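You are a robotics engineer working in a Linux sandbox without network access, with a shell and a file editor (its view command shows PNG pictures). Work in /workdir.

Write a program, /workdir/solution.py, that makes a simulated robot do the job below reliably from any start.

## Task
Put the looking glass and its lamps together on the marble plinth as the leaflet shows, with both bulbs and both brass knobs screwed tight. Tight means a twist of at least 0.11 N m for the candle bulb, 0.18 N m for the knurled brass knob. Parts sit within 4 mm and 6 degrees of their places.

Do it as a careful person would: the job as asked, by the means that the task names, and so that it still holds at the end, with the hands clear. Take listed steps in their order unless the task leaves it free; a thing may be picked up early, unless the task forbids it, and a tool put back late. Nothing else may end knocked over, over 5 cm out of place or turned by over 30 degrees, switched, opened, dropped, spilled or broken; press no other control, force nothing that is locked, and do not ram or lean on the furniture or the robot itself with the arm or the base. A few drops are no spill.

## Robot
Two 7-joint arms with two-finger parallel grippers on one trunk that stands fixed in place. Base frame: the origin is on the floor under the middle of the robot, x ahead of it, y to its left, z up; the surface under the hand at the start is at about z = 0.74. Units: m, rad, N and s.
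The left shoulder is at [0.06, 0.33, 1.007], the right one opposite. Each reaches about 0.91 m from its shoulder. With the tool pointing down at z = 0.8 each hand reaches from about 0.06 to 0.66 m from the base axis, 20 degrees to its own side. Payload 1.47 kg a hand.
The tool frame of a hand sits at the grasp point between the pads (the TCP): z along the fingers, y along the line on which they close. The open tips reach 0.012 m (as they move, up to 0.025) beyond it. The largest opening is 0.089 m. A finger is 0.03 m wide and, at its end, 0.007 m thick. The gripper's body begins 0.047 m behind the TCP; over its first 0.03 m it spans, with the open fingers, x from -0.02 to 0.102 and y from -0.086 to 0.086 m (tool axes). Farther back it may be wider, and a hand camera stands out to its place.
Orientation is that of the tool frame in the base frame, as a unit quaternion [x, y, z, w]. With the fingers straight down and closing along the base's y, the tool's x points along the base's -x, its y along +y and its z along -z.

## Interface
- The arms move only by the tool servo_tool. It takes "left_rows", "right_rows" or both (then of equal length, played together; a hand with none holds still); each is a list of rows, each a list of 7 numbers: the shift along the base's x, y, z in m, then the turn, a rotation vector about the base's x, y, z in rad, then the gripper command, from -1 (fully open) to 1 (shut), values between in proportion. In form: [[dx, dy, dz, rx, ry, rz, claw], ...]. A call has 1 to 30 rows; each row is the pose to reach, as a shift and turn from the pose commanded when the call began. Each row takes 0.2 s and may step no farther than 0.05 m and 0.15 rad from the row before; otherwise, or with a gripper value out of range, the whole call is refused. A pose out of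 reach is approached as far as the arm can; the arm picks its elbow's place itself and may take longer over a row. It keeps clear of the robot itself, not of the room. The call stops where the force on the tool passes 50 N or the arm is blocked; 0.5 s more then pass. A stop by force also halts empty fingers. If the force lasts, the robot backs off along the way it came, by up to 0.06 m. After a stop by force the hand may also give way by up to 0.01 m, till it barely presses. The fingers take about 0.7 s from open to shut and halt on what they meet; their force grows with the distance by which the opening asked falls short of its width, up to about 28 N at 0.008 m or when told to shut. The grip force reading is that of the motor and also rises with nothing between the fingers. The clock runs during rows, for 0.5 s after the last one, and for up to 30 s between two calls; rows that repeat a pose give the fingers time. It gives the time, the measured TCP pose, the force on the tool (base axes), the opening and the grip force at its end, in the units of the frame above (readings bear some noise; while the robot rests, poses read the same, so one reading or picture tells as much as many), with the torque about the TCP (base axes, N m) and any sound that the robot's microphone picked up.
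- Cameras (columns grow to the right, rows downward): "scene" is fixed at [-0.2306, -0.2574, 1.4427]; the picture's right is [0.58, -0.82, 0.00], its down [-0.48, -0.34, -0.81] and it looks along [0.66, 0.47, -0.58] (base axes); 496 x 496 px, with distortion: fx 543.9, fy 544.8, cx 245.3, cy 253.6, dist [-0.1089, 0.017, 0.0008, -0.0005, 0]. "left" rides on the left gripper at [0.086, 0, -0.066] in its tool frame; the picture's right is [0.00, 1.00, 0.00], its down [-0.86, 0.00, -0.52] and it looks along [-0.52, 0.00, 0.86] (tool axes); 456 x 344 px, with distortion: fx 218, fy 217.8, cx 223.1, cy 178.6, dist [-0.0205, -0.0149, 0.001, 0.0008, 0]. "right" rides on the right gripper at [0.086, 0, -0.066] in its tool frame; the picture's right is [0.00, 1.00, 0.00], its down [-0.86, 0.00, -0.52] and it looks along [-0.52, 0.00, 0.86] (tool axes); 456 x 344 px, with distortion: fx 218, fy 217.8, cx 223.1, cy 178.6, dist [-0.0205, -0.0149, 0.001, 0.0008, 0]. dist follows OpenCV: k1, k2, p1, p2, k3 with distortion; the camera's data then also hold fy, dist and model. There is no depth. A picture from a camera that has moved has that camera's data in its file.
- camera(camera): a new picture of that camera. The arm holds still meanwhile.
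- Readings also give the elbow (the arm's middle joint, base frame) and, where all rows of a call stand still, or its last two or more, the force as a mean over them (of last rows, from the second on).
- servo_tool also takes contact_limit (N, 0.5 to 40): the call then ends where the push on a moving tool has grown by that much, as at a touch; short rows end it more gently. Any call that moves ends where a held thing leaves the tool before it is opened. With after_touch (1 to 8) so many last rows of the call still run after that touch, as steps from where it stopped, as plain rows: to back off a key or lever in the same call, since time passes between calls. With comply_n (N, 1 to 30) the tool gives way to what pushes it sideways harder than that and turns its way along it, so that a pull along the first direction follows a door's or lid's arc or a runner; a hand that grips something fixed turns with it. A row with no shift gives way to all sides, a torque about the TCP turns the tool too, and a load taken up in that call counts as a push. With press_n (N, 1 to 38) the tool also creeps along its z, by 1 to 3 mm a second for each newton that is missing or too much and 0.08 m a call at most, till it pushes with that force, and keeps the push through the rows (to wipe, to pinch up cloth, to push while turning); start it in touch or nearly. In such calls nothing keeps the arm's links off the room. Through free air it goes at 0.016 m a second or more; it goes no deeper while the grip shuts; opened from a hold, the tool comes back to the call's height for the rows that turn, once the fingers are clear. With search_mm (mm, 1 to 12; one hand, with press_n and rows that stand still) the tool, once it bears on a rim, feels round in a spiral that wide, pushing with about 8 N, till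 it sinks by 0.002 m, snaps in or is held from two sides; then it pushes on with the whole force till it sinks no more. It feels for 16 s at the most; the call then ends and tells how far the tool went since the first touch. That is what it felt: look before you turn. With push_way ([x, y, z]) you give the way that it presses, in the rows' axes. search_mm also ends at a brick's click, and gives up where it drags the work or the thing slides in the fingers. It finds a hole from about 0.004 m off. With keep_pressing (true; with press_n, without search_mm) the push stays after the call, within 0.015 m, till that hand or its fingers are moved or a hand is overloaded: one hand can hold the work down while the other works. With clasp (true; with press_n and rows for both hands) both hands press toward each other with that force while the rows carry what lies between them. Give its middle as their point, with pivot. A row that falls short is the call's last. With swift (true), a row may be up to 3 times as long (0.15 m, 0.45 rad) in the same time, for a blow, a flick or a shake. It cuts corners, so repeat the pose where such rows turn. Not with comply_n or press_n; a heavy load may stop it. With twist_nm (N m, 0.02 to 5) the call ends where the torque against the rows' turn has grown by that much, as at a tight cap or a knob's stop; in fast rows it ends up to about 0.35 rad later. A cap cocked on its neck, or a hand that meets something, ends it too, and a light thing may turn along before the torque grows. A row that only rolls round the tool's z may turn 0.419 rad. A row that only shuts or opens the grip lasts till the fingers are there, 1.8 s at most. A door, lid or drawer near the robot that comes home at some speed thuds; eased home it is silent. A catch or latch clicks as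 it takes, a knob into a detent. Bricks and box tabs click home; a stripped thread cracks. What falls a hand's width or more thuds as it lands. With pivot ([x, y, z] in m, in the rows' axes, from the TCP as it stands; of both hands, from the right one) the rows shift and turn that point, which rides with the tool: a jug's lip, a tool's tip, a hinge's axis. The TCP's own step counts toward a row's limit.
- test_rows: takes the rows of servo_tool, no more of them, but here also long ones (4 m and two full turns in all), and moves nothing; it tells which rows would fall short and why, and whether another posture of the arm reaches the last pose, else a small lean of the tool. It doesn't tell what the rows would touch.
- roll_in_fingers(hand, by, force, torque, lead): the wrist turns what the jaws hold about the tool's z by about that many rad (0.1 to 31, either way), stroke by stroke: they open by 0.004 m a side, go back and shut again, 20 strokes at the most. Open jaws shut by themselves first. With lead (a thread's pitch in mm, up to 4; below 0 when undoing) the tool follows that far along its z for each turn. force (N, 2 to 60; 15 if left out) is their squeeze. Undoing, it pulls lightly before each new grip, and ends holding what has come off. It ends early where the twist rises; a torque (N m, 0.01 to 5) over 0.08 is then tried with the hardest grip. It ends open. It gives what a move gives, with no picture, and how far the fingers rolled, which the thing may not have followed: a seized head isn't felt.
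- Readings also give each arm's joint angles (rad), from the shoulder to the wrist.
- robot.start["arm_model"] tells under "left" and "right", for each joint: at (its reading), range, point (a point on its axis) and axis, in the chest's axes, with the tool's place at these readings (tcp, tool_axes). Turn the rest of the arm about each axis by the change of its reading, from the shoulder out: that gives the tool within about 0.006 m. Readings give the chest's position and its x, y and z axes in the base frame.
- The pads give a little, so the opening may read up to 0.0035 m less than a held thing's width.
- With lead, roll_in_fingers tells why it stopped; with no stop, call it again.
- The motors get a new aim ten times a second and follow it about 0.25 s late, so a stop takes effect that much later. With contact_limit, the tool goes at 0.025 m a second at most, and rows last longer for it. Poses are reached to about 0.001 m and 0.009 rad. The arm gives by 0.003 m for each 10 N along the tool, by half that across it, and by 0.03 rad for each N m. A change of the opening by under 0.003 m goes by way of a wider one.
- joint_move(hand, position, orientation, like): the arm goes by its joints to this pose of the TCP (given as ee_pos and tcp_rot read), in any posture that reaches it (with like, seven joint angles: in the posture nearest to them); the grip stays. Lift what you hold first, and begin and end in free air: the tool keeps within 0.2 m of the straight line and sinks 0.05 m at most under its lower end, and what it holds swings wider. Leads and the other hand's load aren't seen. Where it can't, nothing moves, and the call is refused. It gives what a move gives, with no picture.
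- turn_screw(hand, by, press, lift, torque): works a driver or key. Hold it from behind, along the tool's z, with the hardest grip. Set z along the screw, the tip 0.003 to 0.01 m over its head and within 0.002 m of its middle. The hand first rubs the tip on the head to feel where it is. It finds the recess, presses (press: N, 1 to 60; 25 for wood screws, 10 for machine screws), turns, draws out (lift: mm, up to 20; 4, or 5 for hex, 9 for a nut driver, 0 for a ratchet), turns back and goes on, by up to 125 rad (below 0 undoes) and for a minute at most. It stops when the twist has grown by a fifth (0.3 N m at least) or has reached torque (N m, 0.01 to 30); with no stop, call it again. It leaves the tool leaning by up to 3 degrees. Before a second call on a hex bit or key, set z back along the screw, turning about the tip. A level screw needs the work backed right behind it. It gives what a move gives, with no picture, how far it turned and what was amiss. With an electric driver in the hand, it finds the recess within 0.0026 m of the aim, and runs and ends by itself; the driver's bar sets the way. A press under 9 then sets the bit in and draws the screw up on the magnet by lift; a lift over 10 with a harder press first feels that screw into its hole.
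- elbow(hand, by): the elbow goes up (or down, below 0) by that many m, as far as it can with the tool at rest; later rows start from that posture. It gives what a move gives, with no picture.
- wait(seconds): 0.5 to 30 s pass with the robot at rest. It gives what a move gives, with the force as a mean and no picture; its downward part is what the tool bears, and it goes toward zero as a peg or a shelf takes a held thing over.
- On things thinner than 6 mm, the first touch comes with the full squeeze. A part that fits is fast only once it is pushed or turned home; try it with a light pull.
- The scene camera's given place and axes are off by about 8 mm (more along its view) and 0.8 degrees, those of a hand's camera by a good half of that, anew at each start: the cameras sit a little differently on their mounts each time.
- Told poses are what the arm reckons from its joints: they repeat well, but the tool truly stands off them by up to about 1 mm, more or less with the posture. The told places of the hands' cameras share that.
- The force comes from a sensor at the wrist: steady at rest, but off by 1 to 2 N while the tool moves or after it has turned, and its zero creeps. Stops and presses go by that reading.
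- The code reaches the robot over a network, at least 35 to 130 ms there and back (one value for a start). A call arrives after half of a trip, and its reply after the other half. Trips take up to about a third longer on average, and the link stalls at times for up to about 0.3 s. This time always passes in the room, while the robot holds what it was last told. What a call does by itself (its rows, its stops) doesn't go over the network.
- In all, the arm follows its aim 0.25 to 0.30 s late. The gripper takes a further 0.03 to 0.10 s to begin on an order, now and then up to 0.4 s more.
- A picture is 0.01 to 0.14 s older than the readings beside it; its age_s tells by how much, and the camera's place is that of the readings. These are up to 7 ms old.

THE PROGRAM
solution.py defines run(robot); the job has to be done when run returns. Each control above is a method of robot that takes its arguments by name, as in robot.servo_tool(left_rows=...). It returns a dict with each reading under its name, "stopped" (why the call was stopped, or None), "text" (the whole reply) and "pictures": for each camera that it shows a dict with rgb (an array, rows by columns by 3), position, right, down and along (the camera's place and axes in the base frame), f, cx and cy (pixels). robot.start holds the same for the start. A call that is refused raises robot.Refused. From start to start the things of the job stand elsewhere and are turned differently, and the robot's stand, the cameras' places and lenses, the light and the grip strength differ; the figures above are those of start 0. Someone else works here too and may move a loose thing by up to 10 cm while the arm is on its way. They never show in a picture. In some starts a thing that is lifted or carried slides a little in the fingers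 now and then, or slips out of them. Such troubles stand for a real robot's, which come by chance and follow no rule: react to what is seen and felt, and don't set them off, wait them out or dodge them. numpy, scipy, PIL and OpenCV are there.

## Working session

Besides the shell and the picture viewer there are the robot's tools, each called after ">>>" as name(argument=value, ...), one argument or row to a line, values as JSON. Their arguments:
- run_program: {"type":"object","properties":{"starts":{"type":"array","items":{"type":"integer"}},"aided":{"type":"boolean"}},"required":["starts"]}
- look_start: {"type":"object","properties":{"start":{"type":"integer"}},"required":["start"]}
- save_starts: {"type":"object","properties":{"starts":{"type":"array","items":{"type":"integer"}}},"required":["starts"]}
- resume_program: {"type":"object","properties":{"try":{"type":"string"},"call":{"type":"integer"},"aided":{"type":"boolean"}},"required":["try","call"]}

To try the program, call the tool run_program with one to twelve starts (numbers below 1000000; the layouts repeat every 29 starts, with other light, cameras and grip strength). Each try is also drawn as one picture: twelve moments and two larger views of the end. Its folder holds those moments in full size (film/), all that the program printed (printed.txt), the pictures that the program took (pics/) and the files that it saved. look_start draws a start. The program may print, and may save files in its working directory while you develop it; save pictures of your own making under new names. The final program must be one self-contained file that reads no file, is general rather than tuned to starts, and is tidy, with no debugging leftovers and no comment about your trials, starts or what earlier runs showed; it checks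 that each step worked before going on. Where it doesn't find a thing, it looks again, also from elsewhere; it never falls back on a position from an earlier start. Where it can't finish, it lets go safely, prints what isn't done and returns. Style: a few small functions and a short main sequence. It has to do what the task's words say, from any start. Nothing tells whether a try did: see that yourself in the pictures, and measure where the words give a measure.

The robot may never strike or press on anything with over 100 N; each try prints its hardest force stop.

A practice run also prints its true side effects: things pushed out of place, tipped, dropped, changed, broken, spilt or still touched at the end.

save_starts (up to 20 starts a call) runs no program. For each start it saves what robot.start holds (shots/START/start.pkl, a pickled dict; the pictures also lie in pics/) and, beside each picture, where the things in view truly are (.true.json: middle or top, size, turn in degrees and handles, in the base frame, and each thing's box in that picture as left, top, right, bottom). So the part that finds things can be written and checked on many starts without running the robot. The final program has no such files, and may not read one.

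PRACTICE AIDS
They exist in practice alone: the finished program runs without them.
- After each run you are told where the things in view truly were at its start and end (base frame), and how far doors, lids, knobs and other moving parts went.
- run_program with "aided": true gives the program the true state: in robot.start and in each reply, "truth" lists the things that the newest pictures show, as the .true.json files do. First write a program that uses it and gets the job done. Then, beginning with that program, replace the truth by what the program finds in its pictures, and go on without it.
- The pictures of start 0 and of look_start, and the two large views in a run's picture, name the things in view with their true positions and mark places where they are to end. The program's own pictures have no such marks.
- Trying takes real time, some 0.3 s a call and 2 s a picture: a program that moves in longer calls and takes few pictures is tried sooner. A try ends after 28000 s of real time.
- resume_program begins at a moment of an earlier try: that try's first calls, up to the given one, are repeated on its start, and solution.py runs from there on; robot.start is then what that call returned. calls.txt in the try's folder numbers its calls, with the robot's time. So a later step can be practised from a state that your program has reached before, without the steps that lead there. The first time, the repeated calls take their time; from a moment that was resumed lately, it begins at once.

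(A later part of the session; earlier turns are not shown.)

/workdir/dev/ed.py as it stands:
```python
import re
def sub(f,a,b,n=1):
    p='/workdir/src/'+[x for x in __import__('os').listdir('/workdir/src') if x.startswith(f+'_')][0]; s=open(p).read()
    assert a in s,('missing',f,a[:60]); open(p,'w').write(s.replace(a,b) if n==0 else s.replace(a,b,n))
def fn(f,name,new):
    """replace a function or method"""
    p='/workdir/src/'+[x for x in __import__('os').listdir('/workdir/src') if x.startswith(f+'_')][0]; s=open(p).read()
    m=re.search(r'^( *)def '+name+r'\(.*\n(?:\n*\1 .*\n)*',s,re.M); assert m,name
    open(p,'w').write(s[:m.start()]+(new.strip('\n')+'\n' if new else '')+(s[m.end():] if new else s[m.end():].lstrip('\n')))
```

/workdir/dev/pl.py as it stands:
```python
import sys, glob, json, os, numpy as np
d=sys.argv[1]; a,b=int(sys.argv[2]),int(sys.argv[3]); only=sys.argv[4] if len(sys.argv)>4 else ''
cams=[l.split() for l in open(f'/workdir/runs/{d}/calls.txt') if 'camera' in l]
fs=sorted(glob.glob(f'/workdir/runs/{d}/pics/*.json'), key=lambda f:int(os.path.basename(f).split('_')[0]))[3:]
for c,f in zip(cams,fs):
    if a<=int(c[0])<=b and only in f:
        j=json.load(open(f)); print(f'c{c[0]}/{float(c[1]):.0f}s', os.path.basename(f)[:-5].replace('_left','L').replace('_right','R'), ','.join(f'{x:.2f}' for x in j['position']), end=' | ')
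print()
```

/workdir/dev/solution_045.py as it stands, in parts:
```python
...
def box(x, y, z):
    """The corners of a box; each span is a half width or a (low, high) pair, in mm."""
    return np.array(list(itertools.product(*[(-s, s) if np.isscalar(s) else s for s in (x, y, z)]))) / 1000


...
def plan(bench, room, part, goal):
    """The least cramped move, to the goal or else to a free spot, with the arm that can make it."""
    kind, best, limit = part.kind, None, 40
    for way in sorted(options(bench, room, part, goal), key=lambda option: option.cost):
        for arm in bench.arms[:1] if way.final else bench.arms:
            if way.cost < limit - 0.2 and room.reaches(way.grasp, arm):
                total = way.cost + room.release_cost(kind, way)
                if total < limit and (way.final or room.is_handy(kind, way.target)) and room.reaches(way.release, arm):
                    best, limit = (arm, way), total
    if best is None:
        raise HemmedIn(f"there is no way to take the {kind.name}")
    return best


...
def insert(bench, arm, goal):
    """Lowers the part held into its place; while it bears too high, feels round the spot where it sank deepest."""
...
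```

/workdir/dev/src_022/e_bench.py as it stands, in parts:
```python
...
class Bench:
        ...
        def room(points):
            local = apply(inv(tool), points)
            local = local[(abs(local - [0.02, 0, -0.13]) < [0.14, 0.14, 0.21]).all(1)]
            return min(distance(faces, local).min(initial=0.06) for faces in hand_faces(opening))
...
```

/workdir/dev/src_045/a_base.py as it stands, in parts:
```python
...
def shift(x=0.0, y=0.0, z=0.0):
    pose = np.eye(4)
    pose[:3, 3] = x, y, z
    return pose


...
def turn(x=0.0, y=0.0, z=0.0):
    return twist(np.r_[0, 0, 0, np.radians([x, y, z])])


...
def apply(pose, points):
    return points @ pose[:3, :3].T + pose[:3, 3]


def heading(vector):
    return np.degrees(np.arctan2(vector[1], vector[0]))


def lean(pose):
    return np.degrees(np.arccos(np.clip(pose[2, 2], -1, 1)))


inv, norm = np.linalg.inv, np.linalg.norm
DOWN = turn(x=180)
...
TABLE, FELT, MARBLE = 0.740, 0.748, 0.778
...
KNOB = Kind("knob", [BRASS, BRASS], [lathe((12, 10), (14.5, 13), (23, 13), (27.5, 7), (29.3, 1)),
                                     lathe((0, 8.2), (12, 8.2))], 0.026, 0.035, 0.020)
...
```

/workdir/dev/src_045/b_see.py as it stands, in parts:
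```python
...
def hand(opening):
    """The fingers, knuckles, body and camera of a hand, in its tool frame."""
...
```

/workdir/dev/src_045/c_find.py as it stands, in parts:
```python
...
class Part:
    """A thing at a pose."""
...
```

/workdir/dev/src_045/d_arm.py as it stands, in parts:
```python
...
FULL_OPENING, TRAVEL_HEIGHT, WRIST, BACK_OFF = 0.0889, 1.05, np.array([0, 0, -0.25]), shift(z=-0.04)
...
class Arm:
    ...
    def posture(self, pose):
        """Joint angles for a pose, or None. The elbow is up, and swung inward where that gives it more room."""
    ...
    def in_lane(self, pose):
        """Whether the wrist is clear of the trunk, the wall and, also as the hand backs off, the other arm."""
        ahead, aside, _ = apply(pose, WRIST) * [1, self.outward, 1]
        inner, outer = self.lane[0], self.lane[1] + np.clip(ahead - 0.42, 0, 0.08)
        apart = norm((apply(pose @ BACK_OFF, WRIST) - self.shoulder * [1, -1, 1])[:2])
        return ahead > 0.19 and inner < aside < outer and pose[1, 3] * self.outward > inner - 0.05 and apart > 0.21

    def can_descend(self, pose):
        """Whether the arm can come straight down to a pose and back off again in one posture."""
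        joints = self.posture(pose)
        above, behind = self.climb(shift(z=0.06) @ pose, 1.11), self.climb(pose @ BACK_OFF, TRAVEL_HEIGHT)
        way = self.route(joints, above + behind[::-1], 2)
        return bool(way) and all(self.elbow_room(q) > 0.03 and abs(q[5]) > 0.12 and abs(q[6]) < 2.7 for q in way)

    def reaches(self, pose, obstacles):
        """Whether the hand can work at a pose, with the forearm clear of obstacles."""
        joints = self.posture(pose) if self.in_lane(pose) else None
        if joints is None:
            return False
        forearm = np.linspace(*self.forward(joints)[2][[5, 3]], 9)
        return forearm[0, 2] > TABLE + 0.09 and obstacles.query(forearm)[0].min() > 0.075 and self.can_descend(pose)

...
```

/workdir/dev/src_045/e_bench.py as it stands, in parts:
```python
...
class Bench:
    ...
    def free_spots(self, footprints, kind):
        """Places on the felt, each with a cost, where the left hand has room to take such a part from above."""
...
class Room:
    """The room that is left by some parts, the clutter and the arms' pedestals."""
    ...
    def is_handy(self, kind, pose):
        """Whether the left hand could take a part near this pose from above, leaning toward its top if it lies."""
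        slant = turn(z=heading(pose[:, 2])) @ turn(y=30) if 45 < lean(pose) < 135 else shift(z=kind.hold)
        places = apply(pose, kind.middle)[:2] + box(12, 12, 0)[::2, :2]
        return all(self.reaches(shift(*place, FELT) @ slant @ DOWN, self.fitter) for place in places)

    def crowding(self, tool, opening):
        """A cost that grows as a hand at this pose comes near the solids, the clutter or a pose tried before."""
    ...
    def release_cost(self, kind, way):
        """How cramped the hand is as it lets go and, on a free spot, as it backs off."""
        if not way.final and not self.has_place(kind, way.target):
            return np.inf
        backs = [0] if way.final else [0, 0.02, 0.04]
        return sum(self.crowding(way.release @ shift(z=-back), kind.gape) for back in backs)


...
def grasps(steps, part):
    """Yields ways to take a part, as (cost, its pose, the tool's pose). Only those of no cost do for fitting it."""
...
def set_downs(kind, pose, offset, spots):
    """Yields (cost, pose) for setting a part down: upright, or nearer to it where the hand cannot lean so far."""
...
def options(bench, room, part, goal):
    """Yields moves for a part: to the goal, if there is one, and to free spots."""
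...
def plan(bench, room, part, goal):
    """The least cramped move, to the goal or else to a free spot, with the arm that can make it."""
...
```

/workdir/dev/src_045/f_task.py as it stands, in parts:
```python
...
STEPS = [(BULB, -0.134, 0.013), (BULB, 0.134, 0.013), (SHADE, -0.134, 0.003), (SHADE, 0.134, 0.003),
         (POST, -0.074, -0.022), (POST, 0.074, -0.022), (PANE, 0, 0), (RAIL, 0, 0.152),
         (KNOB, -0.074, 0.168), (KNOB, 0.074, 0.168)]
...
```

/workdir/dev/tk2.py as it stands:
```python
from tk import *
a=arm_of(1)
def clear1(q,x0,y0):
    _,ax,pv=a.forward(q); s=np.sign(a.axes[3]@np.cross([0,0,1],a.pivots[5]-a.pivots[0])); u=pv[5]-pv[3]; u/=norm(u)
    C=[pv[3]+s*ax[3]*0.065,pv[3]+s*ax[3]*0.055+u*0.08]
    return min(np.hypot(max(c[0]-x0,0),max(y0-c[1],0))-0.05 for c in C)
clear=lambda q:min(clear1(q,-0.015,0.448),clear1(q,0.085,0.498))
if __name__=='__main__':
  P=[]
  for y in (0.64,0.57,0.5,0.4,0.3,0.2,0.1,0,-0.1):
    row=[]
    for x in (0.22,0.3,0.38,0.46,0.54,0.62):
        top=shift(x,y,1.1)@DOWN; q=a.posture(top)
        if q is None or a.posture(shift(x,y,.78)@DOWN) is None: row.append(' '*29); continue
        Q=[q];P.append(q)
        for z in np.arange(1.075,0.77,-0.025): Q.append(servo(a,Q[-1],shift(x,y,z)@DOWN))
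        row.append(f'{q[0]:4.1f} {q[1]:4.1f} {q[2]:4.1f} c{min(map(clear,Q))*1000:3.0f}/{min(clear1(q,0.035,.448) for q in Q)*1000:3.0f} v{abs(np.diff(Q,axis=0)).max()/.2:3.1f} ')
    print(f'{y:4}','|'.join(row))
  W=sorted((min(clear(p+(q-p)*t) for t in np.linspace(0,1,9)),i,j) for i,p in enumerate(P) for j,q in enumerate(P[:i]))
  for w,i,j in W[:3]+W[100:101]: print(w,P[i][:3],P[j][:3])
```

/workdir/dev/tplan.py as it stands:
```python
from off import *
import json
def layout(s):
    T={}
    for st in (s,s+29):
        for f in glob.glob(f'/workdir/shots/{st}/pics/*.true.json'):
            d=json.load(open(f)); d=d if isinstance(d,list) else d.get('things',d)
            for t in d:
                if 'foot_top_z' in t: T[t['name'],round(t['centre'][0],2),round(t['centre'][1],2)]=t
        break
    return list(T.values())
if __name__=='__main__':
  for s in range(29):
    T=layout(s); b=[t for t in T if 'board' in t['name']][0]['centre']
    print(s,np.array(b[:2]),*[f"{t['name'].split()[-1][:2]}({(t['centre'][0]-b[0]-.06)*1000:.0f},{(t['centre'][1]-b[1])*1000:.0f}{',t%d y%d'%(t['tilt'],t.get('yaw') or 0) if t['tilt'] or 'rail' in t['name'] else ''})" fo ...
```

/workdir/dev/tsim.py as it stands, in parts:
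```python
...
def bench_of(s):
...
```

View /workdir/runs/046_start258/film.png

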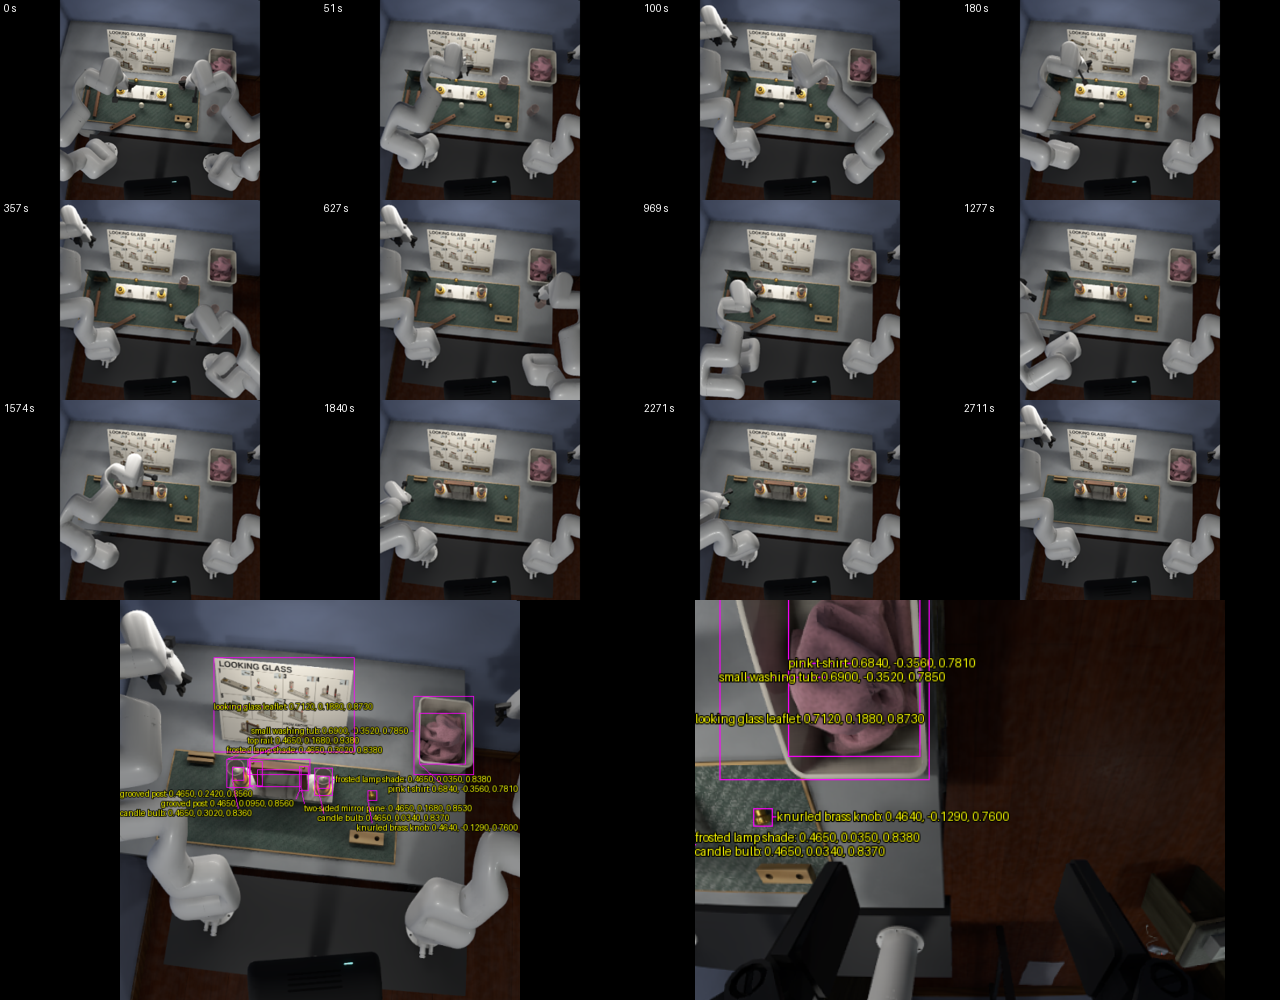

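View /workdir/runs/046_start255/film.png

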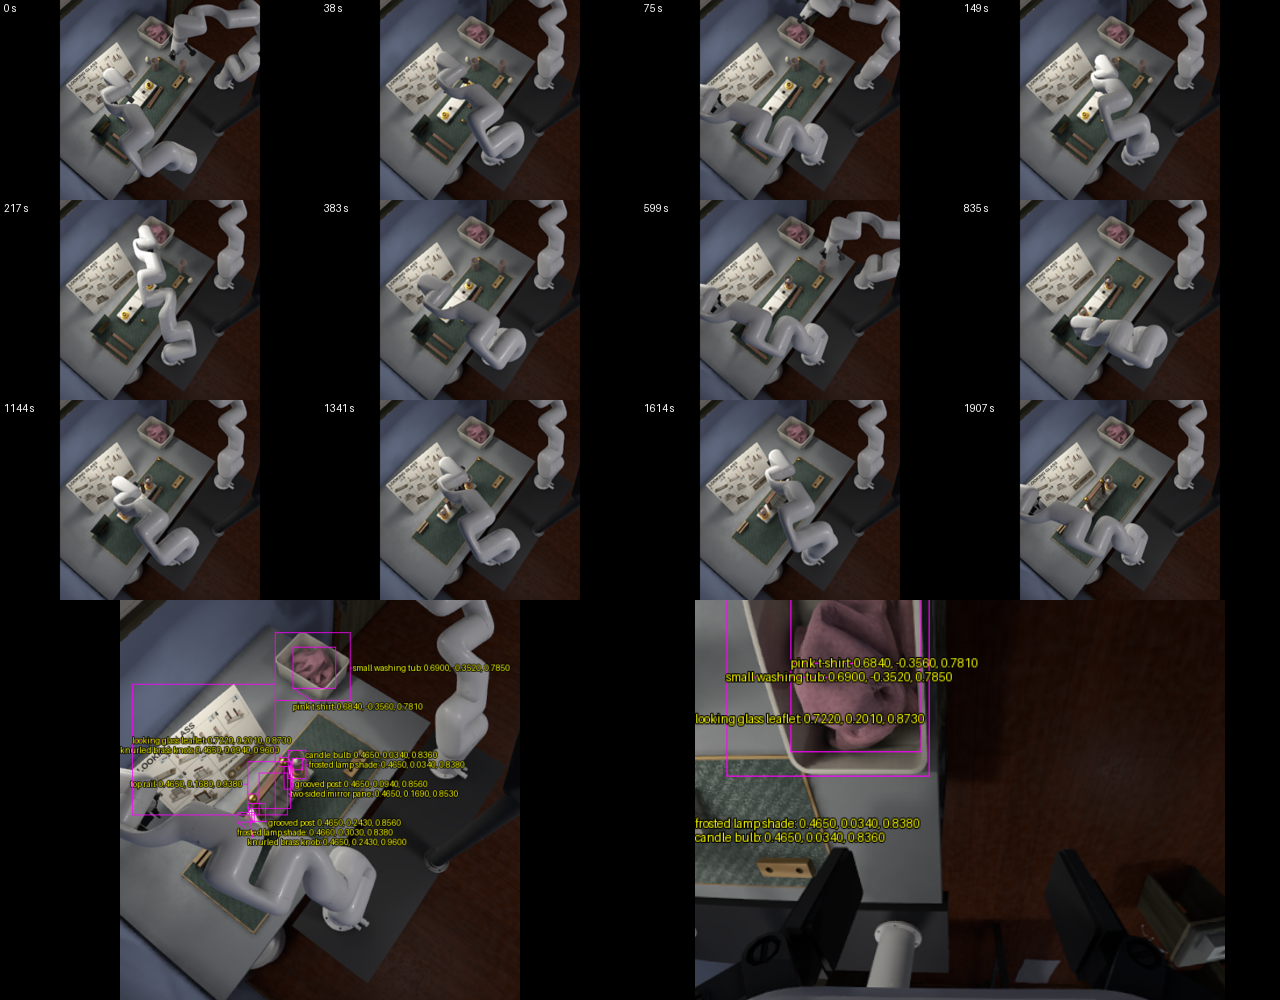

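```bash
cd /workdir && cat dev/ps.py; python3 dev/pl.py 046_start258 895 1299 | tr '|' '\n' | awk '{split($3,a,","); if (a[3]<0.895) printf "%s |", $0}'; echo; sed -n 922,950p runs/046_start258/calls.txt | tr '\n' ';'; python3 dev/ps.py 046_start255 855,858,867,870; cp v/a.jpg v/b.jpg; python3 dev/ps.py 046_start258 947,983,1020,1057,1094,1131,1204,1241,1347,1351; sed -n 1,156p src/c_find.py
```

```text
import sys, glob, cv2, numpy as np
d=sys.argv[1]; ids=sys.argv[2].split(','); cols=int(sys.argv[3]) if len(sys.argv)>3 else 3
ims=[]
for i in ids:
    f=glob.glob(f'/workdir/runs/{d}/pics/{int(i):03d}_*.png')[0] if not i.startswith('f') else sorted(glob.glob(f'/workdir/runs/{d}/film/*.png'))[int(i[1:])]
    im=cv2.imread(f); im=cv2.resize(im,(456,344)) if im.shape[0]!=344 and not all(x.startswith('f') for x in ids) else im
    cv2.putText(im,f.split('/')[-1][:-4],(5,18),0,0.55,(0,255,255),2); ims.append(im)
while len(ims)%cols: ims.append(np.zeros_like(ims[0]))
cv2.imwrite('/workdir/v/a.jpg',np.vstack([np.hstack(ims[i:i+cols]) for i in range(0,len(ims),cols)]),[1,88])
 c926/1836s 983L 0.45,0.51,0.84  | c962/1921s 1020L 0.36,0.59,0.84  | c998/2004s 1057L 0.36,0.42,0.84  | c1034/2086s 1094L 0.29,0.55,0.84  | c1070/2171s 1131L 0.44,0.55,0.84  | c1106/2256s 1167L 0.41,0.48,0.86  | c1138/2336s 1200L 0.41,0.42,0.88  | c1142/2342s 1204L 0.41,0.42,0.82  | c1174/2418s 1237L 0.30,0.52,0.88  | c1178/2424s 1241L 0.30,0.52,0.82  | c1214/2512s 1277L 0.38,0.54,0.88  | c1250/2600s 1314L 0.33,0.53,0.88  | c1282/2680s 1347L 0.25,0.51,0.85  | c1286/2686s 1351L 0.25,0.51,0.79  |  |
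922 1830.6 s camera;923 1832.3 s servo_tool;924 1835.1 s servo_tool;925 1836.2 s wait;926 1836.3 s camera;927 1838.0 s servo_tool;928 1839.2 s servo_tool;929 1840.0 s servo_tool;930 1842.9 s servo_tool;931 1843.8 s joint_move;932 1846.4 s servo_tool;933 1848.6 s servo_tool;934 1851.3 s servo_tool;935 1852.3 s servo_tool;936 1853.4 s servo_tool;937 1854.8 s servo_tool;938 1857.5 s servo_tool;939 1860.3 s joint_move;940 1861.9 s servo_tool;941 1863.2 s servo_tool;942 1864.3 s wait;943 1864.4 s camera;944 1867.2 s joint_move;945 1868.3 s wait;946 1868.4 s camera;947 1870.9 s joint_move;948 1872.0 s wait;949 1872.1 s camera;950 1874.8 s joint_move;

# ---------------------------------------------------------------- finding

CELL, LEVELS = 0.006, np.arange(0.008, 0.27, 0.008)


@dataclass(eq=False)
class Part:
    """A thing at a pose."""
    kind: Kind
    pose: np.ndarray
    score: float = 1        # how well the views bear the pose out
    hemmed: bool = False    # whether something beside it keeps the fingers from their full depth

    @property
    def place(self):
        return apply(self.pose, self.kind.middle)[:2]

    @property
    def cloud(self):
        return apply(self.pose, self.kind.cloud)

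    @property
    def on_edge(self):
        """Whether it is a rail that lies on a narrow side."""
        return self.kind is RAIL and 40 <= lean(self.pose) <= 140


def floor_under(steps, points):
    """The height under points of the table and the steps on it: the felt and the marble, as (side faces, rise)."""
    return TABLE + sum(rise * np.clip(0.5 - 100 * distance(faces, points), 0, 1) for faces, rise in steps)


def votes(views, steps, low, high):
    """A grid of cells over the table between two corners, and the colour that each view shows at each."""
    grid = np.stack(np.meshgrid(*[np.arange(a, b, CELL) for a, b in zip(low, high)], LEVELS, indexing="ij"), -1)
    grid[..., 2] += floor_under(steps, grid[:, :, :1])
    return grid, np.array([v.colours_at(v.project(grid.reshape(-1, 3))).reshape(grid.shape[:3]) for v in views])


def share(seen, colour):
    """From 0 to 1 for each cell: how well the views agree that it has this colour."""
    return np.clip((seen & colour > 0).sum(0) / np.maximum((seen > 0).sum(0), 2.4) * 2.5 - 1.1, 0, 1)


def find_felt(grid, seen):
    """The side faces of the felt board."""
    green = ndimage.binary_closing(ndimage.binary_opening(share(seen, GREEN)[..., 0] > 0.5), iterations=5)
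    patches = ndimage.label(green)[0]
    cells = grid[patches == np.bincount(patches[green]).argmax(), 0, :2]
    middle, (depth, width), yaw = cv2.minAreaRect(np.float32(cells))
    return faces_of(apply(shift(*middle) @ turn(z=yaw), box(500 * depth + 14, 500 * width + 14, 9000)))


def rests(kind, yaws):
    """The ways in which a thing may stand or lie, its middle over the origin."""
    ways = [turn(z=yaw) for yaw in ([0] if kind in ROUND else yaws)]
    if kind.waist:
        ways += [turn(z=yaw) @ turn(y=90) for yaw in yaws]
    if kind is RAIL:
        ways += [way @ turn(x=90) for way in ways]
    if kind is KNOB:
        ways.append(DOWN)
    return [shift(*-apply(way, kind.middle)[:2], -apply(way, kind.points)[:, 2].min(initial=0)) @ way for way in ways]


def stencil(kind, rest):
    """Weights for the cells around a resting thing: above 0 on its footprint, below 0 on a ring round it."""
    inside = np.zeros((71, 71))
    for piece in kind.main_pieces:
        cv2.fillConvexPoly(inside, cv2.convexHull((apply(rest, piece)[:, :2] / CELL + 35.5).astype(np.int32)), 1)
    around = cv2.dilate(inside, np.ones((7, 7))) - cv2.dilate(inside, np.ones((3, 3)))
    return (inside / inside.sum() - around / around.sum()).T


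def blobs(grid, seen, kind, vacant=1):
    """Yields, best first, the places and yaws at which a patch of the thing's colour has its footprint."""
    best, yaws = np.zeros((2, *grid.shape[:2]))
    own = ndimage.white_tophat(share(seen, kind.colours[0]), (14, 14, 1)) * vacant
    for yaw in range(0, 180, 9):
        for rest in rests(kind, [yaw]):
            heights = apply(rest, kind.pieces[0])[:, 2]
            levels = abs(LEVELS - heights.mean()) < 0.005 + np.ptp(heights) / 4
            match = cv2.filter2D(own[..., levels].mean(2), -1, stencil(kind, rest))
            yaws[match > best] = yaw
            best = np.maximum(best, match)
    while best.max() > 0.2:
        at = np.unravel_index(best.argmax(), best.shape)
        yield grid[at][0, :2], yaws[at]
        best[norm(grid[..., 0, :2] - grid[at][0, :2], axis=2) < 0.035] = 0


def hole_contrast(views, pose):
    """How much darker a flat rail's two holes are than the wood beside them, in the two views that show it best."""
    top = (16, 16) if lean(pose) < 90 else (0, 0)
    holes, wood = (apply(pose, box(along, 1, top)) for along in (74, 62))
    return np.mean(sorted(1 - view.brightness(holes) / view.brightness(wood) for view in views)[-2:])


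def rated(views, steps, kind, pose):
    """A part at a pose. Its score is its likeness, less where it would float or sink; a flat rail's holes count too."""
    points = apply(pose, kind.points)
    over_floor = (points[:, 2] - floor_under(steps, points)).min()
    part = Part(kind, pose, likeness(views, kind, pose) / (1 + (over_floor / 0.012) ** 2))
    if kind is RAIL and not part.on_edge:
        part.score *= 0.6 + np.clip(2 * hole_contrast(views, pose), 0, 1.2)
    return part


def settle(views, steps, kind, pose):
    """Fits a part both freely and flat on the floor; flat wins unless it looks clearly less like the views."""
    free = rated(views, steps, kind, fit(views, kind, pose, FREE, (6, 4, 3, 2)))
    middle, up = apply(free.pose, kind.middle), abs(free.pose[2, :3]).argmax()
    if up != 2 and kind in ROUND:
        return free
    righting = Rotation.align_vectors([0, 0, free.pose[2, up]], free.pose[:3, up])[0]
    flat = twist([0, 0, 0, *righting.as_rotvec()]) @ free.pose
    floor = min((TABLE, FELT, MARBLE), key=lambda z: abs(floor_under(steps, middle) - z))
    flat = shift(*(middle - apply(flat, kind.middle))[:2], floor - apply(flat, kind.points)[:, 2].min()) @ flat
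    flat = rated(views, steps, kind, fit(views, kind, flat, [(up + 1) % 3, (up + 2) % 3, up + 3], (5, 3, 2, 2)))
    return flat if flat.score > 0.8 * free.score else free


def best_part(views, steps, kind, place, yaw, guesses=()):
    """The likeliest way in which a thing may stand or lie near a place."""
    turns = {PANE: (-9, 0, 9), KNOB: range(0, 360, 60), BULB: range(0, 360, 90), POST: (0, 45, 180)}.get(kind, [0])
    point = np.array([[*place, MARBLE]])
    views = sorted(views, key=lambda v: norm(v.pose[:3, 3] - point) + (v.colours_at(v.project(point))[0] == 0))[:6]
    spot = shift(*place, floor_under(steps, point[0]))
    poses = [fit(views, kind, spot @ rest, [0, 1, 2, 5], (10, 7, 5)) for rest in rests(kind, yaw + np.array(turns))]
    parts = [settle(views, steps, kind, pose) for pose in [*guesses, *poses]]
    return max(parts, key=lambda part: part.score + 0.05 * (lean(part.pose) < 1))


def find_parts(views, steps, grid, seen, kinds, expected, known):
    """The parts of these kinds that the views show on a grid, likeliest first and each clear of all others."""
    taken = np.vstack([p.cloud[p.cloud[:, 2] > MARBLE + 0.002] if p.kind is PLINTH else p.cloud for p in known])
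    vacant = KDTree(taken[:, :2]).query(grid[:, :, :1, :2], distance_upper_bound=CELL)[0] > CELL
    old, new, found = [settle(views, steps, part.kind, part.pose) for part in expected], [], []
    for kind in kinds:
        seeds = itertools.islice(blobs(grid, seen, STAND if kind is PANE else kind, vacant), 8)
        new += [best_part(views, steps, kind, *seed) for seed in seeds]
    likely = [part for part in old if part.score > 0.2] + [part for part in new if part.score > 0.3]
    for part in sorted(likely, key=lambda p: -p.score * (2 if p.kind is POST else 1)):
        middle = apply(part.pose, part.kind.middle)
        if all(p.kind.distance(apply(inv(p.pose), middle)) > 0.006 for p in known + found):
            found.append(part)
    return found


def face_groove(views, part):
    """Turns an upright post's frame so that its groove, the darkest of four notches in its top, is toward -y."""
    if part.kind is POST and lean(part.pose) < 12:
        notch, poses = box(2, (-8.5, -7), (174, 174)), [part.pose @ turn(z=yaw) for yaw in range(0, 360, 90)]
        part.pose = min(poses, key=lambda pose: sum(view.brightness(apply(pose, notch)) for view in views))
```

View /workdir/v/a.jpg

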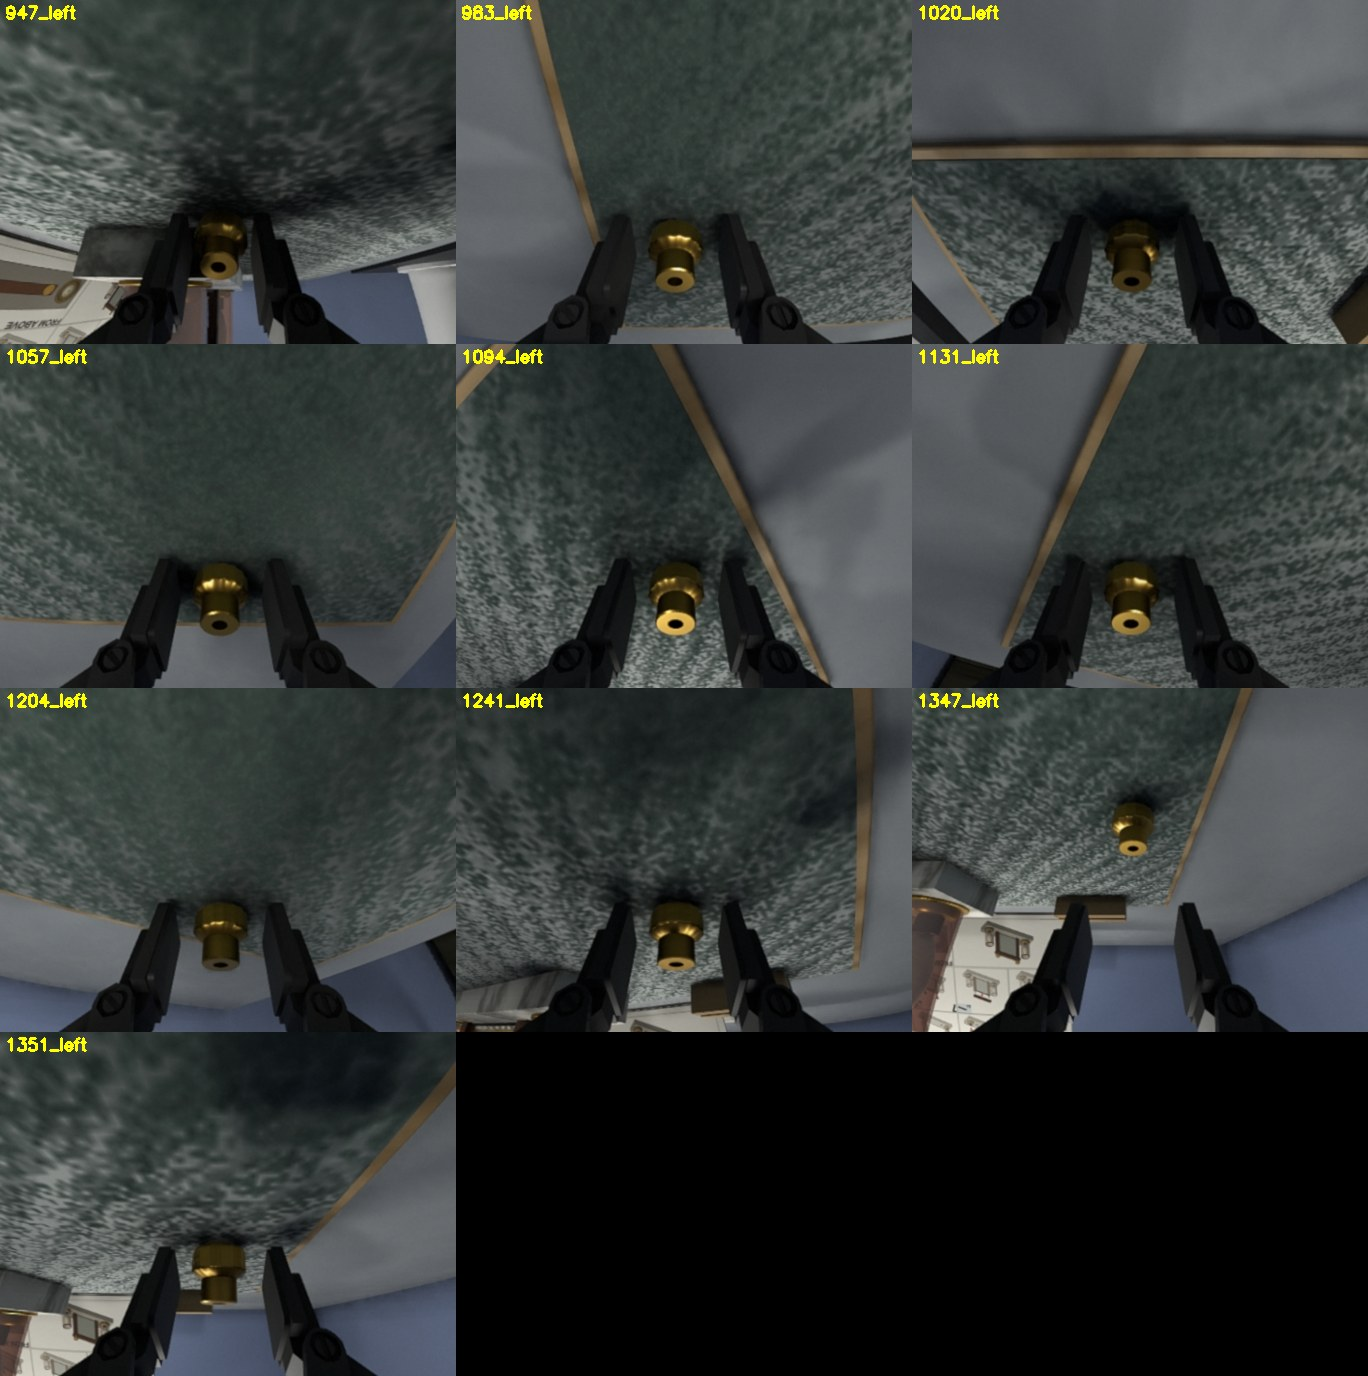

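View /workdir/v/b.jpg

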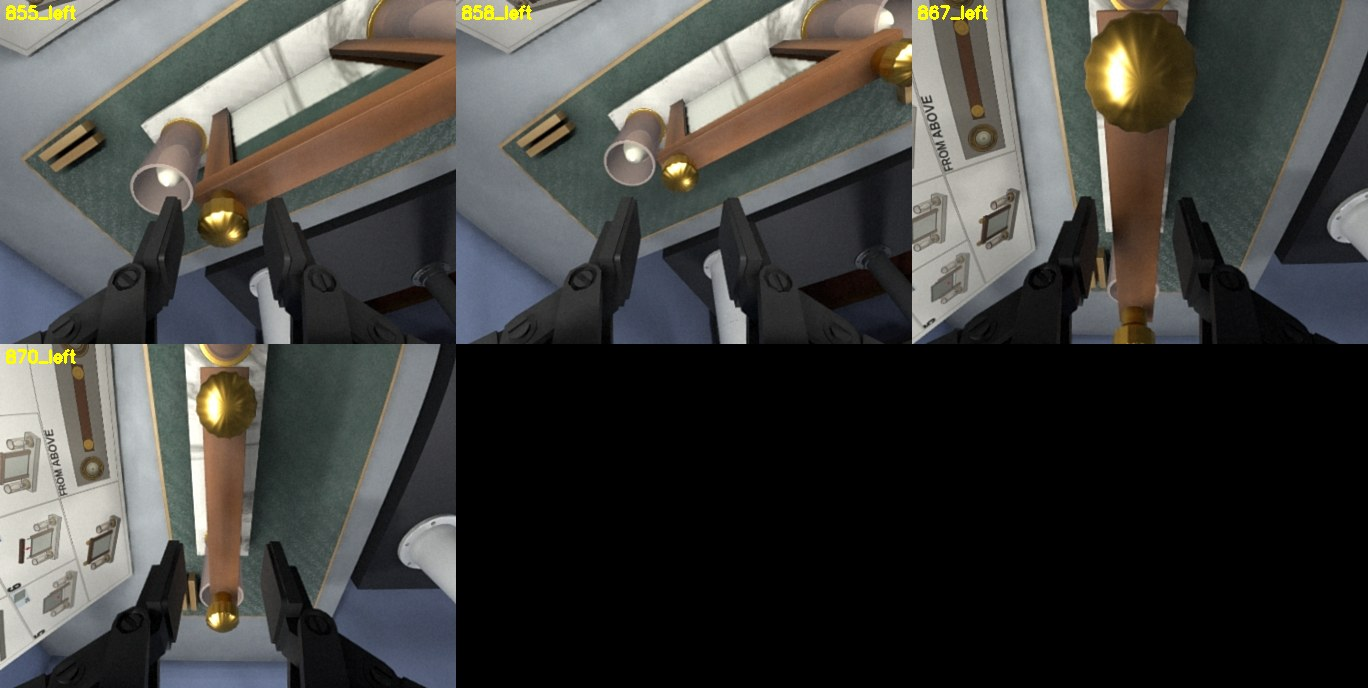

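```bash
cd /workdir && cat > dev/t16.py <<'EOF'
import tsim
from off import *
def bench(s):
    b=tsim.bench_of(s); b.fitter.corner=b.plinth[:3,3]+[-.53,.32,.574]
    b.fitted+=[Part(k,b.plinth@shift(0,a,h)@turn(z=90-90*np.sign(a))) for k,a,h in STEPS[:8]]; b.loose=[]; return b
if __name__=='__main__':
    b=bench(26); goal=b.plinth@shift(0,-.074,.168); room=Room(b,b.fitted)
    part=Part(KNOB,shift(.36,.51,FELT+.0293)@DOWN)
    seen={}
    for e,pose,g in grasps(b.steps,part):
        off_=inv(pose)@g; key=tuple(off_[:3,2].round(2)+0),tuple(off_[:3,0].round(1)+0)
        if key in seen: continue
        seen[key]=1; body=np.vstack(hand(KNOB.gape).pieces[2:]); out=[]
        for tilt in 0,72,92,180:
            rest=shift(z=-apply(turn(y=tilt),KNOB.points)[:,2].min())@turn(y=tilt)
            out.append((tilt,round(apply(rest@off_,body)[:,2].min()*1000),round(apply(rest@off_,hand(KNOB.width).points)[:,2].min()*1000),round(lean(rest@off_@DOWN))))
        print(off_[:3,2].round(2),off_[:3,0].round(1),(off_[:3,3]*1000).round(),out)
    t=time.time(); arm,w=plan(b,room,part,goal); print(arm.side,w.cost,lean(w.target),lean(w.grasp@DOWN),lean(w.release@DOWN),w.target[:3,3],time.time()-t)
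    O=sorted(options(b,room,part,goal),key=lambda o:o.cost); print(len(O))
    for w in O[:6]: print(round(w.cost,2),round(lean(w.target)),room.reaches(w.grasp,b.fitter),round(room.release_cost(KNOB,w),2),room.is_handy(KNOB,w.target),room.reaches(w.release,b.fitter))
EOF
OMP_NUM_THREADS=1 python3 dev/t16.py; grep -n "def hand" -A14 src/*.py; grep -h "plan.*lean \(92\|180\)" runs/*/log.txt | cut -c1-130 | tail -20
```

```text
[-0.5  -0.    0.87] [-0.9  0.  -0.5] [ 6.  0. -2.] [(0, -264, -264, 150), (72, -233, -233, 138), (92, -159, -159, 118), (180, 39, 2, 30)]
[-0.5   0.    0.87] [0.9 0.  0.5] [ 6.  0. -2.] [(0, -264, -264, 150), (72, -233, -233, 138), (92, -159, -159, 118), (180, 19, 2, 30)]
[-0.26 -0.    0.97] [-1.   0.  -0.3] [ 3.  0. -0.] [(0, -281, -281, 165), (72, -181, -181, 123), (92, -91, -91, 103), (180, 44, 2, 15)]
[-0.26  0.    0.97] [1.  0.  0.3] [ 3.  0. -0.] [(0, -281, -281, 165), (72, -181, -181, 123), (92, -114, -114, 103), (180, 44, 2, 15)]
[ 0. -0.  1.] [-1.  0.  0.] [0. 0. 3.] [(0, -277, -277, 180), (72, -116, -116, 108), (92, -53, -53, 88), (180, 45, 2, 0)]
[0. 0. 1.] [ 1.  0. -0.] [0. 0. 3.] [(0, -277, -277, 180), (72, -122, -122, 108), (92, -90, -90, 88), (180, 45, 2, 0)]
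[ 0.26 -0.    0.97] [-1.   0.   0.3] [-3.  0. -0.] [(0, -281, -281, 165), (72, -67, -67, 93), (92, -21, -21, 73), (180, 44, 2, 15)]
[0.26 0.   0.97] [ 1.   0.  -0.3] [-3.  0. -0.] [(0, -281, -281, 165), (72, -99, -99, 93), (92, -70, -70, 73), (180, 44, 2, 15)]
[ 0.5  -0.    0.87] [-0.9  0.   0.5] [-6.  0. -2.] [(0, -264, -264, 150), (72, -35, -35, 78), (92, 13, -6, 58), (180, 19, 2, 30)]
[0.5  0.   0.87] [ 0.9  0.  -0.5] [-6.  0. -2.] [(0, -264, -264, 150), (72, -80, -80, 78), (92, -44, -44, 58), (180, 39, 2, 30)]
left 14.2522702112188 180.0 0.0 0.0 [0.36  0.51  0.777] 192.9704566001892
184320
10.3 92 True 0.47 False False
10.3 92 True 1.1 False False
10.3 92 True 9752.87 False False
10.3 92 True 22866.12 False False
10.3 92 True 131.28 False False
10.3 92 True 1.0 False False
src/b_see.py:4:def hand(opening):
src/b_see.py-5-    """The fingers, knuckles, body and camera of a hand, in its tool frame."""
src/b_see.py-6-    half = opening * 500
src/b_see.py-7-    tip = 25 - 13 * (half / 44.5) ** 3
src/b_see.py-8-    finger = np.r_[box(15, (half, half + 7), (tip, tip)), box(15, (half, half + 14), (tip - 46, tip - 8))]
src/b_see.py-9-    knuckle = np.r_[box(15, (half, half + 20), (tip - 42, tip - 42)), box(20, (0, half + 45), (-80, -47))]
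src/b_see.py-10-    return Kind("hand", [], [finger, finger * [1, -1, 1], knuckle, knuckle * [1, -1, 1], box(40, 55, (-280, -80)),
src/b_see.py-11-                             box((-70, -40), 20, (-150, -100)), box((40, 105), 20, (-100, -47))])
src/b_see.py-12-
src/b_see.py-13-
src/b_see.py-14-# ---------------------------------------------------------------- seeing
src/b_see.py-15-
src/b_see.py-16-# Colours with their log(red / green) and log(blue / green), against white.
src/b_see.py-17-COLOURS, TINTS = map(np.array, zip(
src/b_see.py-18-    (GREEN, (-0.175, -0.03)), (GREY, (-0.05, 0.06)), (WHITE, (0, 0)), (CREAM, (0, -0.06)), (CREAM, (0.02, -0.12)),
[1289|c609|v123]   plan left pick [0.663 0.079] yaw -90 tilt 0 c 6.6 -> [0.37  0.46  0.777] lean 180  HEMMED
[1381|c673|v140]   plan left pick [0.663 0.079] yaw 90 tilt 0 c 7.1 -> [0.37  0.46  0.777] lean 180  
[1396|c681|v141]   plan left pick [0.662 0.078] yaw 30 tilt 0 c 7.1 -> [0.37  0.46  0.777] lean 180  HEMMED
[1431|c703|v146]   plan left pick [0.663 0.079] yaw -30 tilt 0 c 7.8 -> [0.37  0.46  0.777] lean 180  
[1447|c711|v147]   plan left pick [0.662 0.079] yaw 120 tilt 0 c 7.8 -> [0.37  0.46  0.777] lean 180  HEMMED
[1895|c893|v179]   plan left pick [0.375 0.464] yaw 30 tilt 30 c 0.1 -> [0.333 0.007 0.762] lean 92  
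[789|c345|v70]   plan left pick [0.646 0.082] yaw 0 tilt 15 c 2.7 -> [ 0.34  -0.01   0.777] lean 180  
[1297|c634|v120]   plan right pick [ 0.34  -0.003] yaw 90 tilt 30 c 0.1 -> [ 0.366 -0.006  0.762] lean 92  
[2027|c1040|v191]   plan left pick [0.439 0.009] yaw 180 tilt 30 c 0.3 -> [0.433 0.127 0.762] lean 92  
[888|c396|v84]   plan left pick [0.646 0.083] yaw 0 tilt 15 c 3.8 -> [ 0.34  -0.01   0.777] lean 180  
[1228|c599|v120]   plan right pick [ 0.341 -0.003] yaw 90 tilt 30 c 0.1 -> [0.344 0.106 0.762] lean 92  
[173|c113|v32]   plan right pick [ 0.48  -0.273] yaw -91 tilt 0 c 0.1 -> [0.427 0.173 0.767] lean 92  
[183|c113|v32]   plan left pick [ 0.32  -0.193] yaw -85 tilt 0 c 0.9 -> [0.377 0.214 0.767] lean 92  
[449|c248|v54]   plan left pick [0.609 0.213] yaw 1 tilt 15 c 1.9 -> [0.382 0.204 0.762] lean 92  
[1154|c570|v112]   plan right pick [ 0.411 -0.285] yaw -81 tilt 30 c 0.1 -> [0.368 0.276 0.779] lean 92  
[189|c113|v32]   plan right pick [ 0.433 -0.27 ] yaw -99 tilt 15 c 0.1 -> [0.369 0.335 0.779] lean 92  
[176|c111|v32]   plan right pick [ 0.334 -0.364] yaw -87 tilt 15 c 0.1 -> [0.368 0.116 0.779] lean 92  
[177|c112|v32]   plan left pick [0.364 0.498] yaw -180 tilt 0 c 0.2 -> [0.385 0.245 0.764] lean 92  
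[621|c330|v74]   plan right pick [0.605 0.213] yaw 1 tilt 30 c 1.9 -> [0.382 0.263 0.762] lean 92  
[184|c113|v32]   plan right pick [ 0.433 -0.27 ] yaw -99 tilt 15 c 0.1 -> [0.369 0.335 0.779] lean 92  
```

```bash
cd /workdir && cat > dev/t17.py <<'EOF'
from t16 import *
b=bench(26); goal=b.plinth@shift(0,-.074,.168); room=Room(b,b.fitted)
part=Part(KNOB,shift(.36,.51,FELT+.0293)@DOWN); spots=list(b.free_spots(room.footprints,KNOB)); print(len(spots))
G=[(pose,g) for e,pose,g in grasps(b.steps,part) if any(lean(t)<100 for c,t in set_downs(KNOB,pose,inv(pose)@g,spots[:1]))]
print([(round(heading(g[:,2])),room.reaches(g,b.fitter),round(room.crowding(g,.032),1)) for p,g in G])
pose,g=G[0]; t0=time.time(); n=0; why={}
for c,t in sorted(((c,t) for c,t in set_downs(KNOB,pose,inv(pose)@g,spots) if lean(t)<100),key=lambda x:x[0]):
    tool=t@inv(pose)@g; a=b.fitter
    k='lane' if not a.in_lane(tool) else 'posture' if a.posture(tool) is None else 'descend' if not a.can_descend(tool) else 'obst' if not room.reaches(tool,a) else 'handy' if not room.is_handy(KNOB,t) else 'ok'
    why[k]=why.get(k,0)+1
    if k in('ok','descend') and why[k]<8: print(k,round(c+4+8*max(0,.3-apply(tool,WRIST)[0]),1),t[:2,3],round(heading(tool[:,2])),a.posture(tool).round(2))
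    if time.time()-t0>25: break
print(why,time.time()-t0)
EOF
OMP_NUM_THREADS=1 python3 dev/t17.py
```

```text
20
[(-180, True, np.float64(0.1)), (-180, True, np.float64(0.1)), (-150, True, np.float64(0.1)), (-150, True, np.float64(0.1)), (-120, False, np.float64(0.1)), (-120, False, np.float64(0.1)), (-90, False, np.float64(0.1)), (-90, False, np.float64(0.1)), (-60, False, np.float64(0.1)), (-60, False, np.float64(0.1)), (-30, False, np.float64(0.1)), (-30, False, np.float64(0.1)), (0, True, np.float64(0.1)), (0, True, np.float64(0.1)), (30, False, np.float64(0.1)), (30, False, np.float64(0.1)), (60, True, np.float64(0.1)), (60, True, np.float64(0.1)), (90, True, np.float64(0.2)), (90, True, np.float64(0.2)), (120, True, np.float64(0.2)), (120, True, np.float64(0.2)), (150, True, np.float64(0.2)), (150, True, np.float64(0.2))]
descend 10.0 [0.356 0.496] 75 [-0.02  0.18  0.    2.79 -1.74  0.97  2.94]
descend 10.0 [0.36  0.495] 90 [ 0.02  0.26  0.    2.65 -1.41  1.03  2.87]
descend 10.0 [0.364 0.496] 105 [ 0.02  0.35  0.    2.49 -1.13  1.12  2.82]
descend 10.0 [0.367 0.497] 120 [-0.01  0.44  0.    2.32 -0.91  1.22  2.79]
descend 10.0 [0.37 0.5 ] 135 [-0.07  0.54  0.    2.15 -0.72  1.34  2.79]
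descend 10.0 [0.373 0.503] 150 [-0.14  0.62  0.    1.98 -0.56  1.46  2.82]
descend 10.0 [0.374 0.506] 165 [-0.23  0.7   0.    1.83 -0.41  1.56  2.87]
ok 10.1 [0.523 0.463] 150 [-0.03  1.05  0.    1.19 -0.48  1.81  2.7 ]
ok 10.3 [ 0.364 -0.056] -105 [ 0.58  0.47  0.    2.29  1.63  0.94 -2.69]
{'lane': 217, 'posture': 67, 'descend': 103, 'handy': 27, 'obst': 52, 'ok': 2} 25.061821699142456
```

```bash
cd /workdir; python3 - <<'EOF'
import sys; sys.path.insert(0,'dev')
from ed import *
fn('e','is_handy','''
    def is_handy(self, kind, way):
        """Whether the left hand could take a part from above after a move; leaning toward its top if it still lies."""
        lies = all(45 < lean(pose) < 135 for pose in (way.pose, way.target))
        slant = turn(z=heading(way.target[:, 2])) @ turn(y=30) if lies else shift(z=kind.hold)
        places = apply(way.target, kind.middle)[:2] + box(12, 12, 0)[::2, :2]
        return all(self.reaches(shift(*place, FELT) @ slant @ DOWN, self.fitter) for place in places)
''')
sub('e','room.is_handy(kind, way.target)','room.is_handy(kind, way)')
EOF
grep -n is_handy src/*.py; awk 'length>120' src/*.py
cat > dev/t18.py <<'EOF'
from t16 import *
for s,dx,dy in eval(sys.argv[1]):
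    b=bench(s); goal=b.plinth@shift(0,-.074,.168); part=Part(KNOB,shift(*b.plinth[:2,3]+[dx,dy],FELT+.0293)@DOWN); print(s,b.plinth[:2,3],dx,dy,end=': ',flush=True)
    for _ in range(5):
        t=time.time(); room=Room(b,b.fitted); arm,w=plan(b,room,part,goal); b.shunned.append(w.release)
        print(f'{arm.side[0]} {lean(w.target):.0f}@{w.target[:2,3].round(2)} c{w.cost+room.release_cost(KNOB,w):.1f} {time.time()-t:.0f}s',end=' | ',flush=True); part.pose=w.target
        if w.final: break
    print(flush=True)
EOF
export OMP_NUM_THREADS=1; timeout 200 python3 dev/t18.py "[(26,-.105,.342),(26,-.05,-.28),(7,-.1,0),(13,-.12,.1)]" > /tmp/a.txt & timeout 200 python3 dev/t18.py "[(6,-.1,.2),(4,-.15,-.1),(27,0,-.27),(14,-.1,.3)]" > /tmp/b.txt; wait; cat /tmp/a.txt; echo; cat /tmp/b.txt
```

```text
src/e_bench.py:207:    def is_handy(self, kind, way):
src/e_bench.py:298:                if total < limit and (way.final or room.is_handy(kind, way)) and room.reaches(way.release, arm):
26 [0.465 0.168] -0.105 0.342: l 92@[ 0.51 -0.14] c16.6 18s | r 0@[ 0.48 -0.17] c11.6 7s | l 0@[0.46 0.09] c4.7 6s | 
26 [0.465 0.168] -0.05 -0.28: r 92@[ 0.48 -0.18] c16.6 24s | r 0@[ 0.48 -0.17] c11.9 6s | l 0@[0.46 0.09] c4.7 5s | 
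7 [0.465 0.118] -0.1 0: l 92@[0.51 0.46] c16.6 8s | l 0@[ 0.46 -0.19] c12.2 10s | l 0@[0.46 0.04] c4.7 5s | 
13 [0.615 0.168] -0.12 0.1: r 92@[ 0.51 -0.16] c16.6 18s | l 0@[0.67 0.51] c11.8 5s | l 0@[0.62 0.09] c4.7 5s | 

6 [0.465 0.218] -0.1 0.2: l 92@[ 0.51 -0.12] c16.6 13s | r 0@[ 0.52 -0.12] c11.6 6s | l 0@[0.46 0.14] c4.7 6s | 
4 [0.515 0.118] -0.15 -0.1: l 92@[0.52 0.45] c16.6 21s | l 72@[0.41 0.47] c14.5 10s | l 0@[0.57 0.46] c11.0 3s | l 0@[0.52 0.04] c4.7 4s | 
27 [0.465 0.118] 0 -0.27: r 92@[ 0.46 -0.2 ] c16.6 18s | l 72@[0.36 0.46] c14.6 8s | l 0@[0.5  0.46] c11.0 3s | l 0@[0.46 0.04] c4.7 4s | 
14 [0.565 0.168] -0.1 0.3: l 92@[0.52 0.5 ] c16.6 17s | l 72@[0.45 0.5 ] c14.6 7s | l 0@[ 0.46 -0.17] c11.0 4s | l 0@[0.56 0.09] c4.7 6s | 
```

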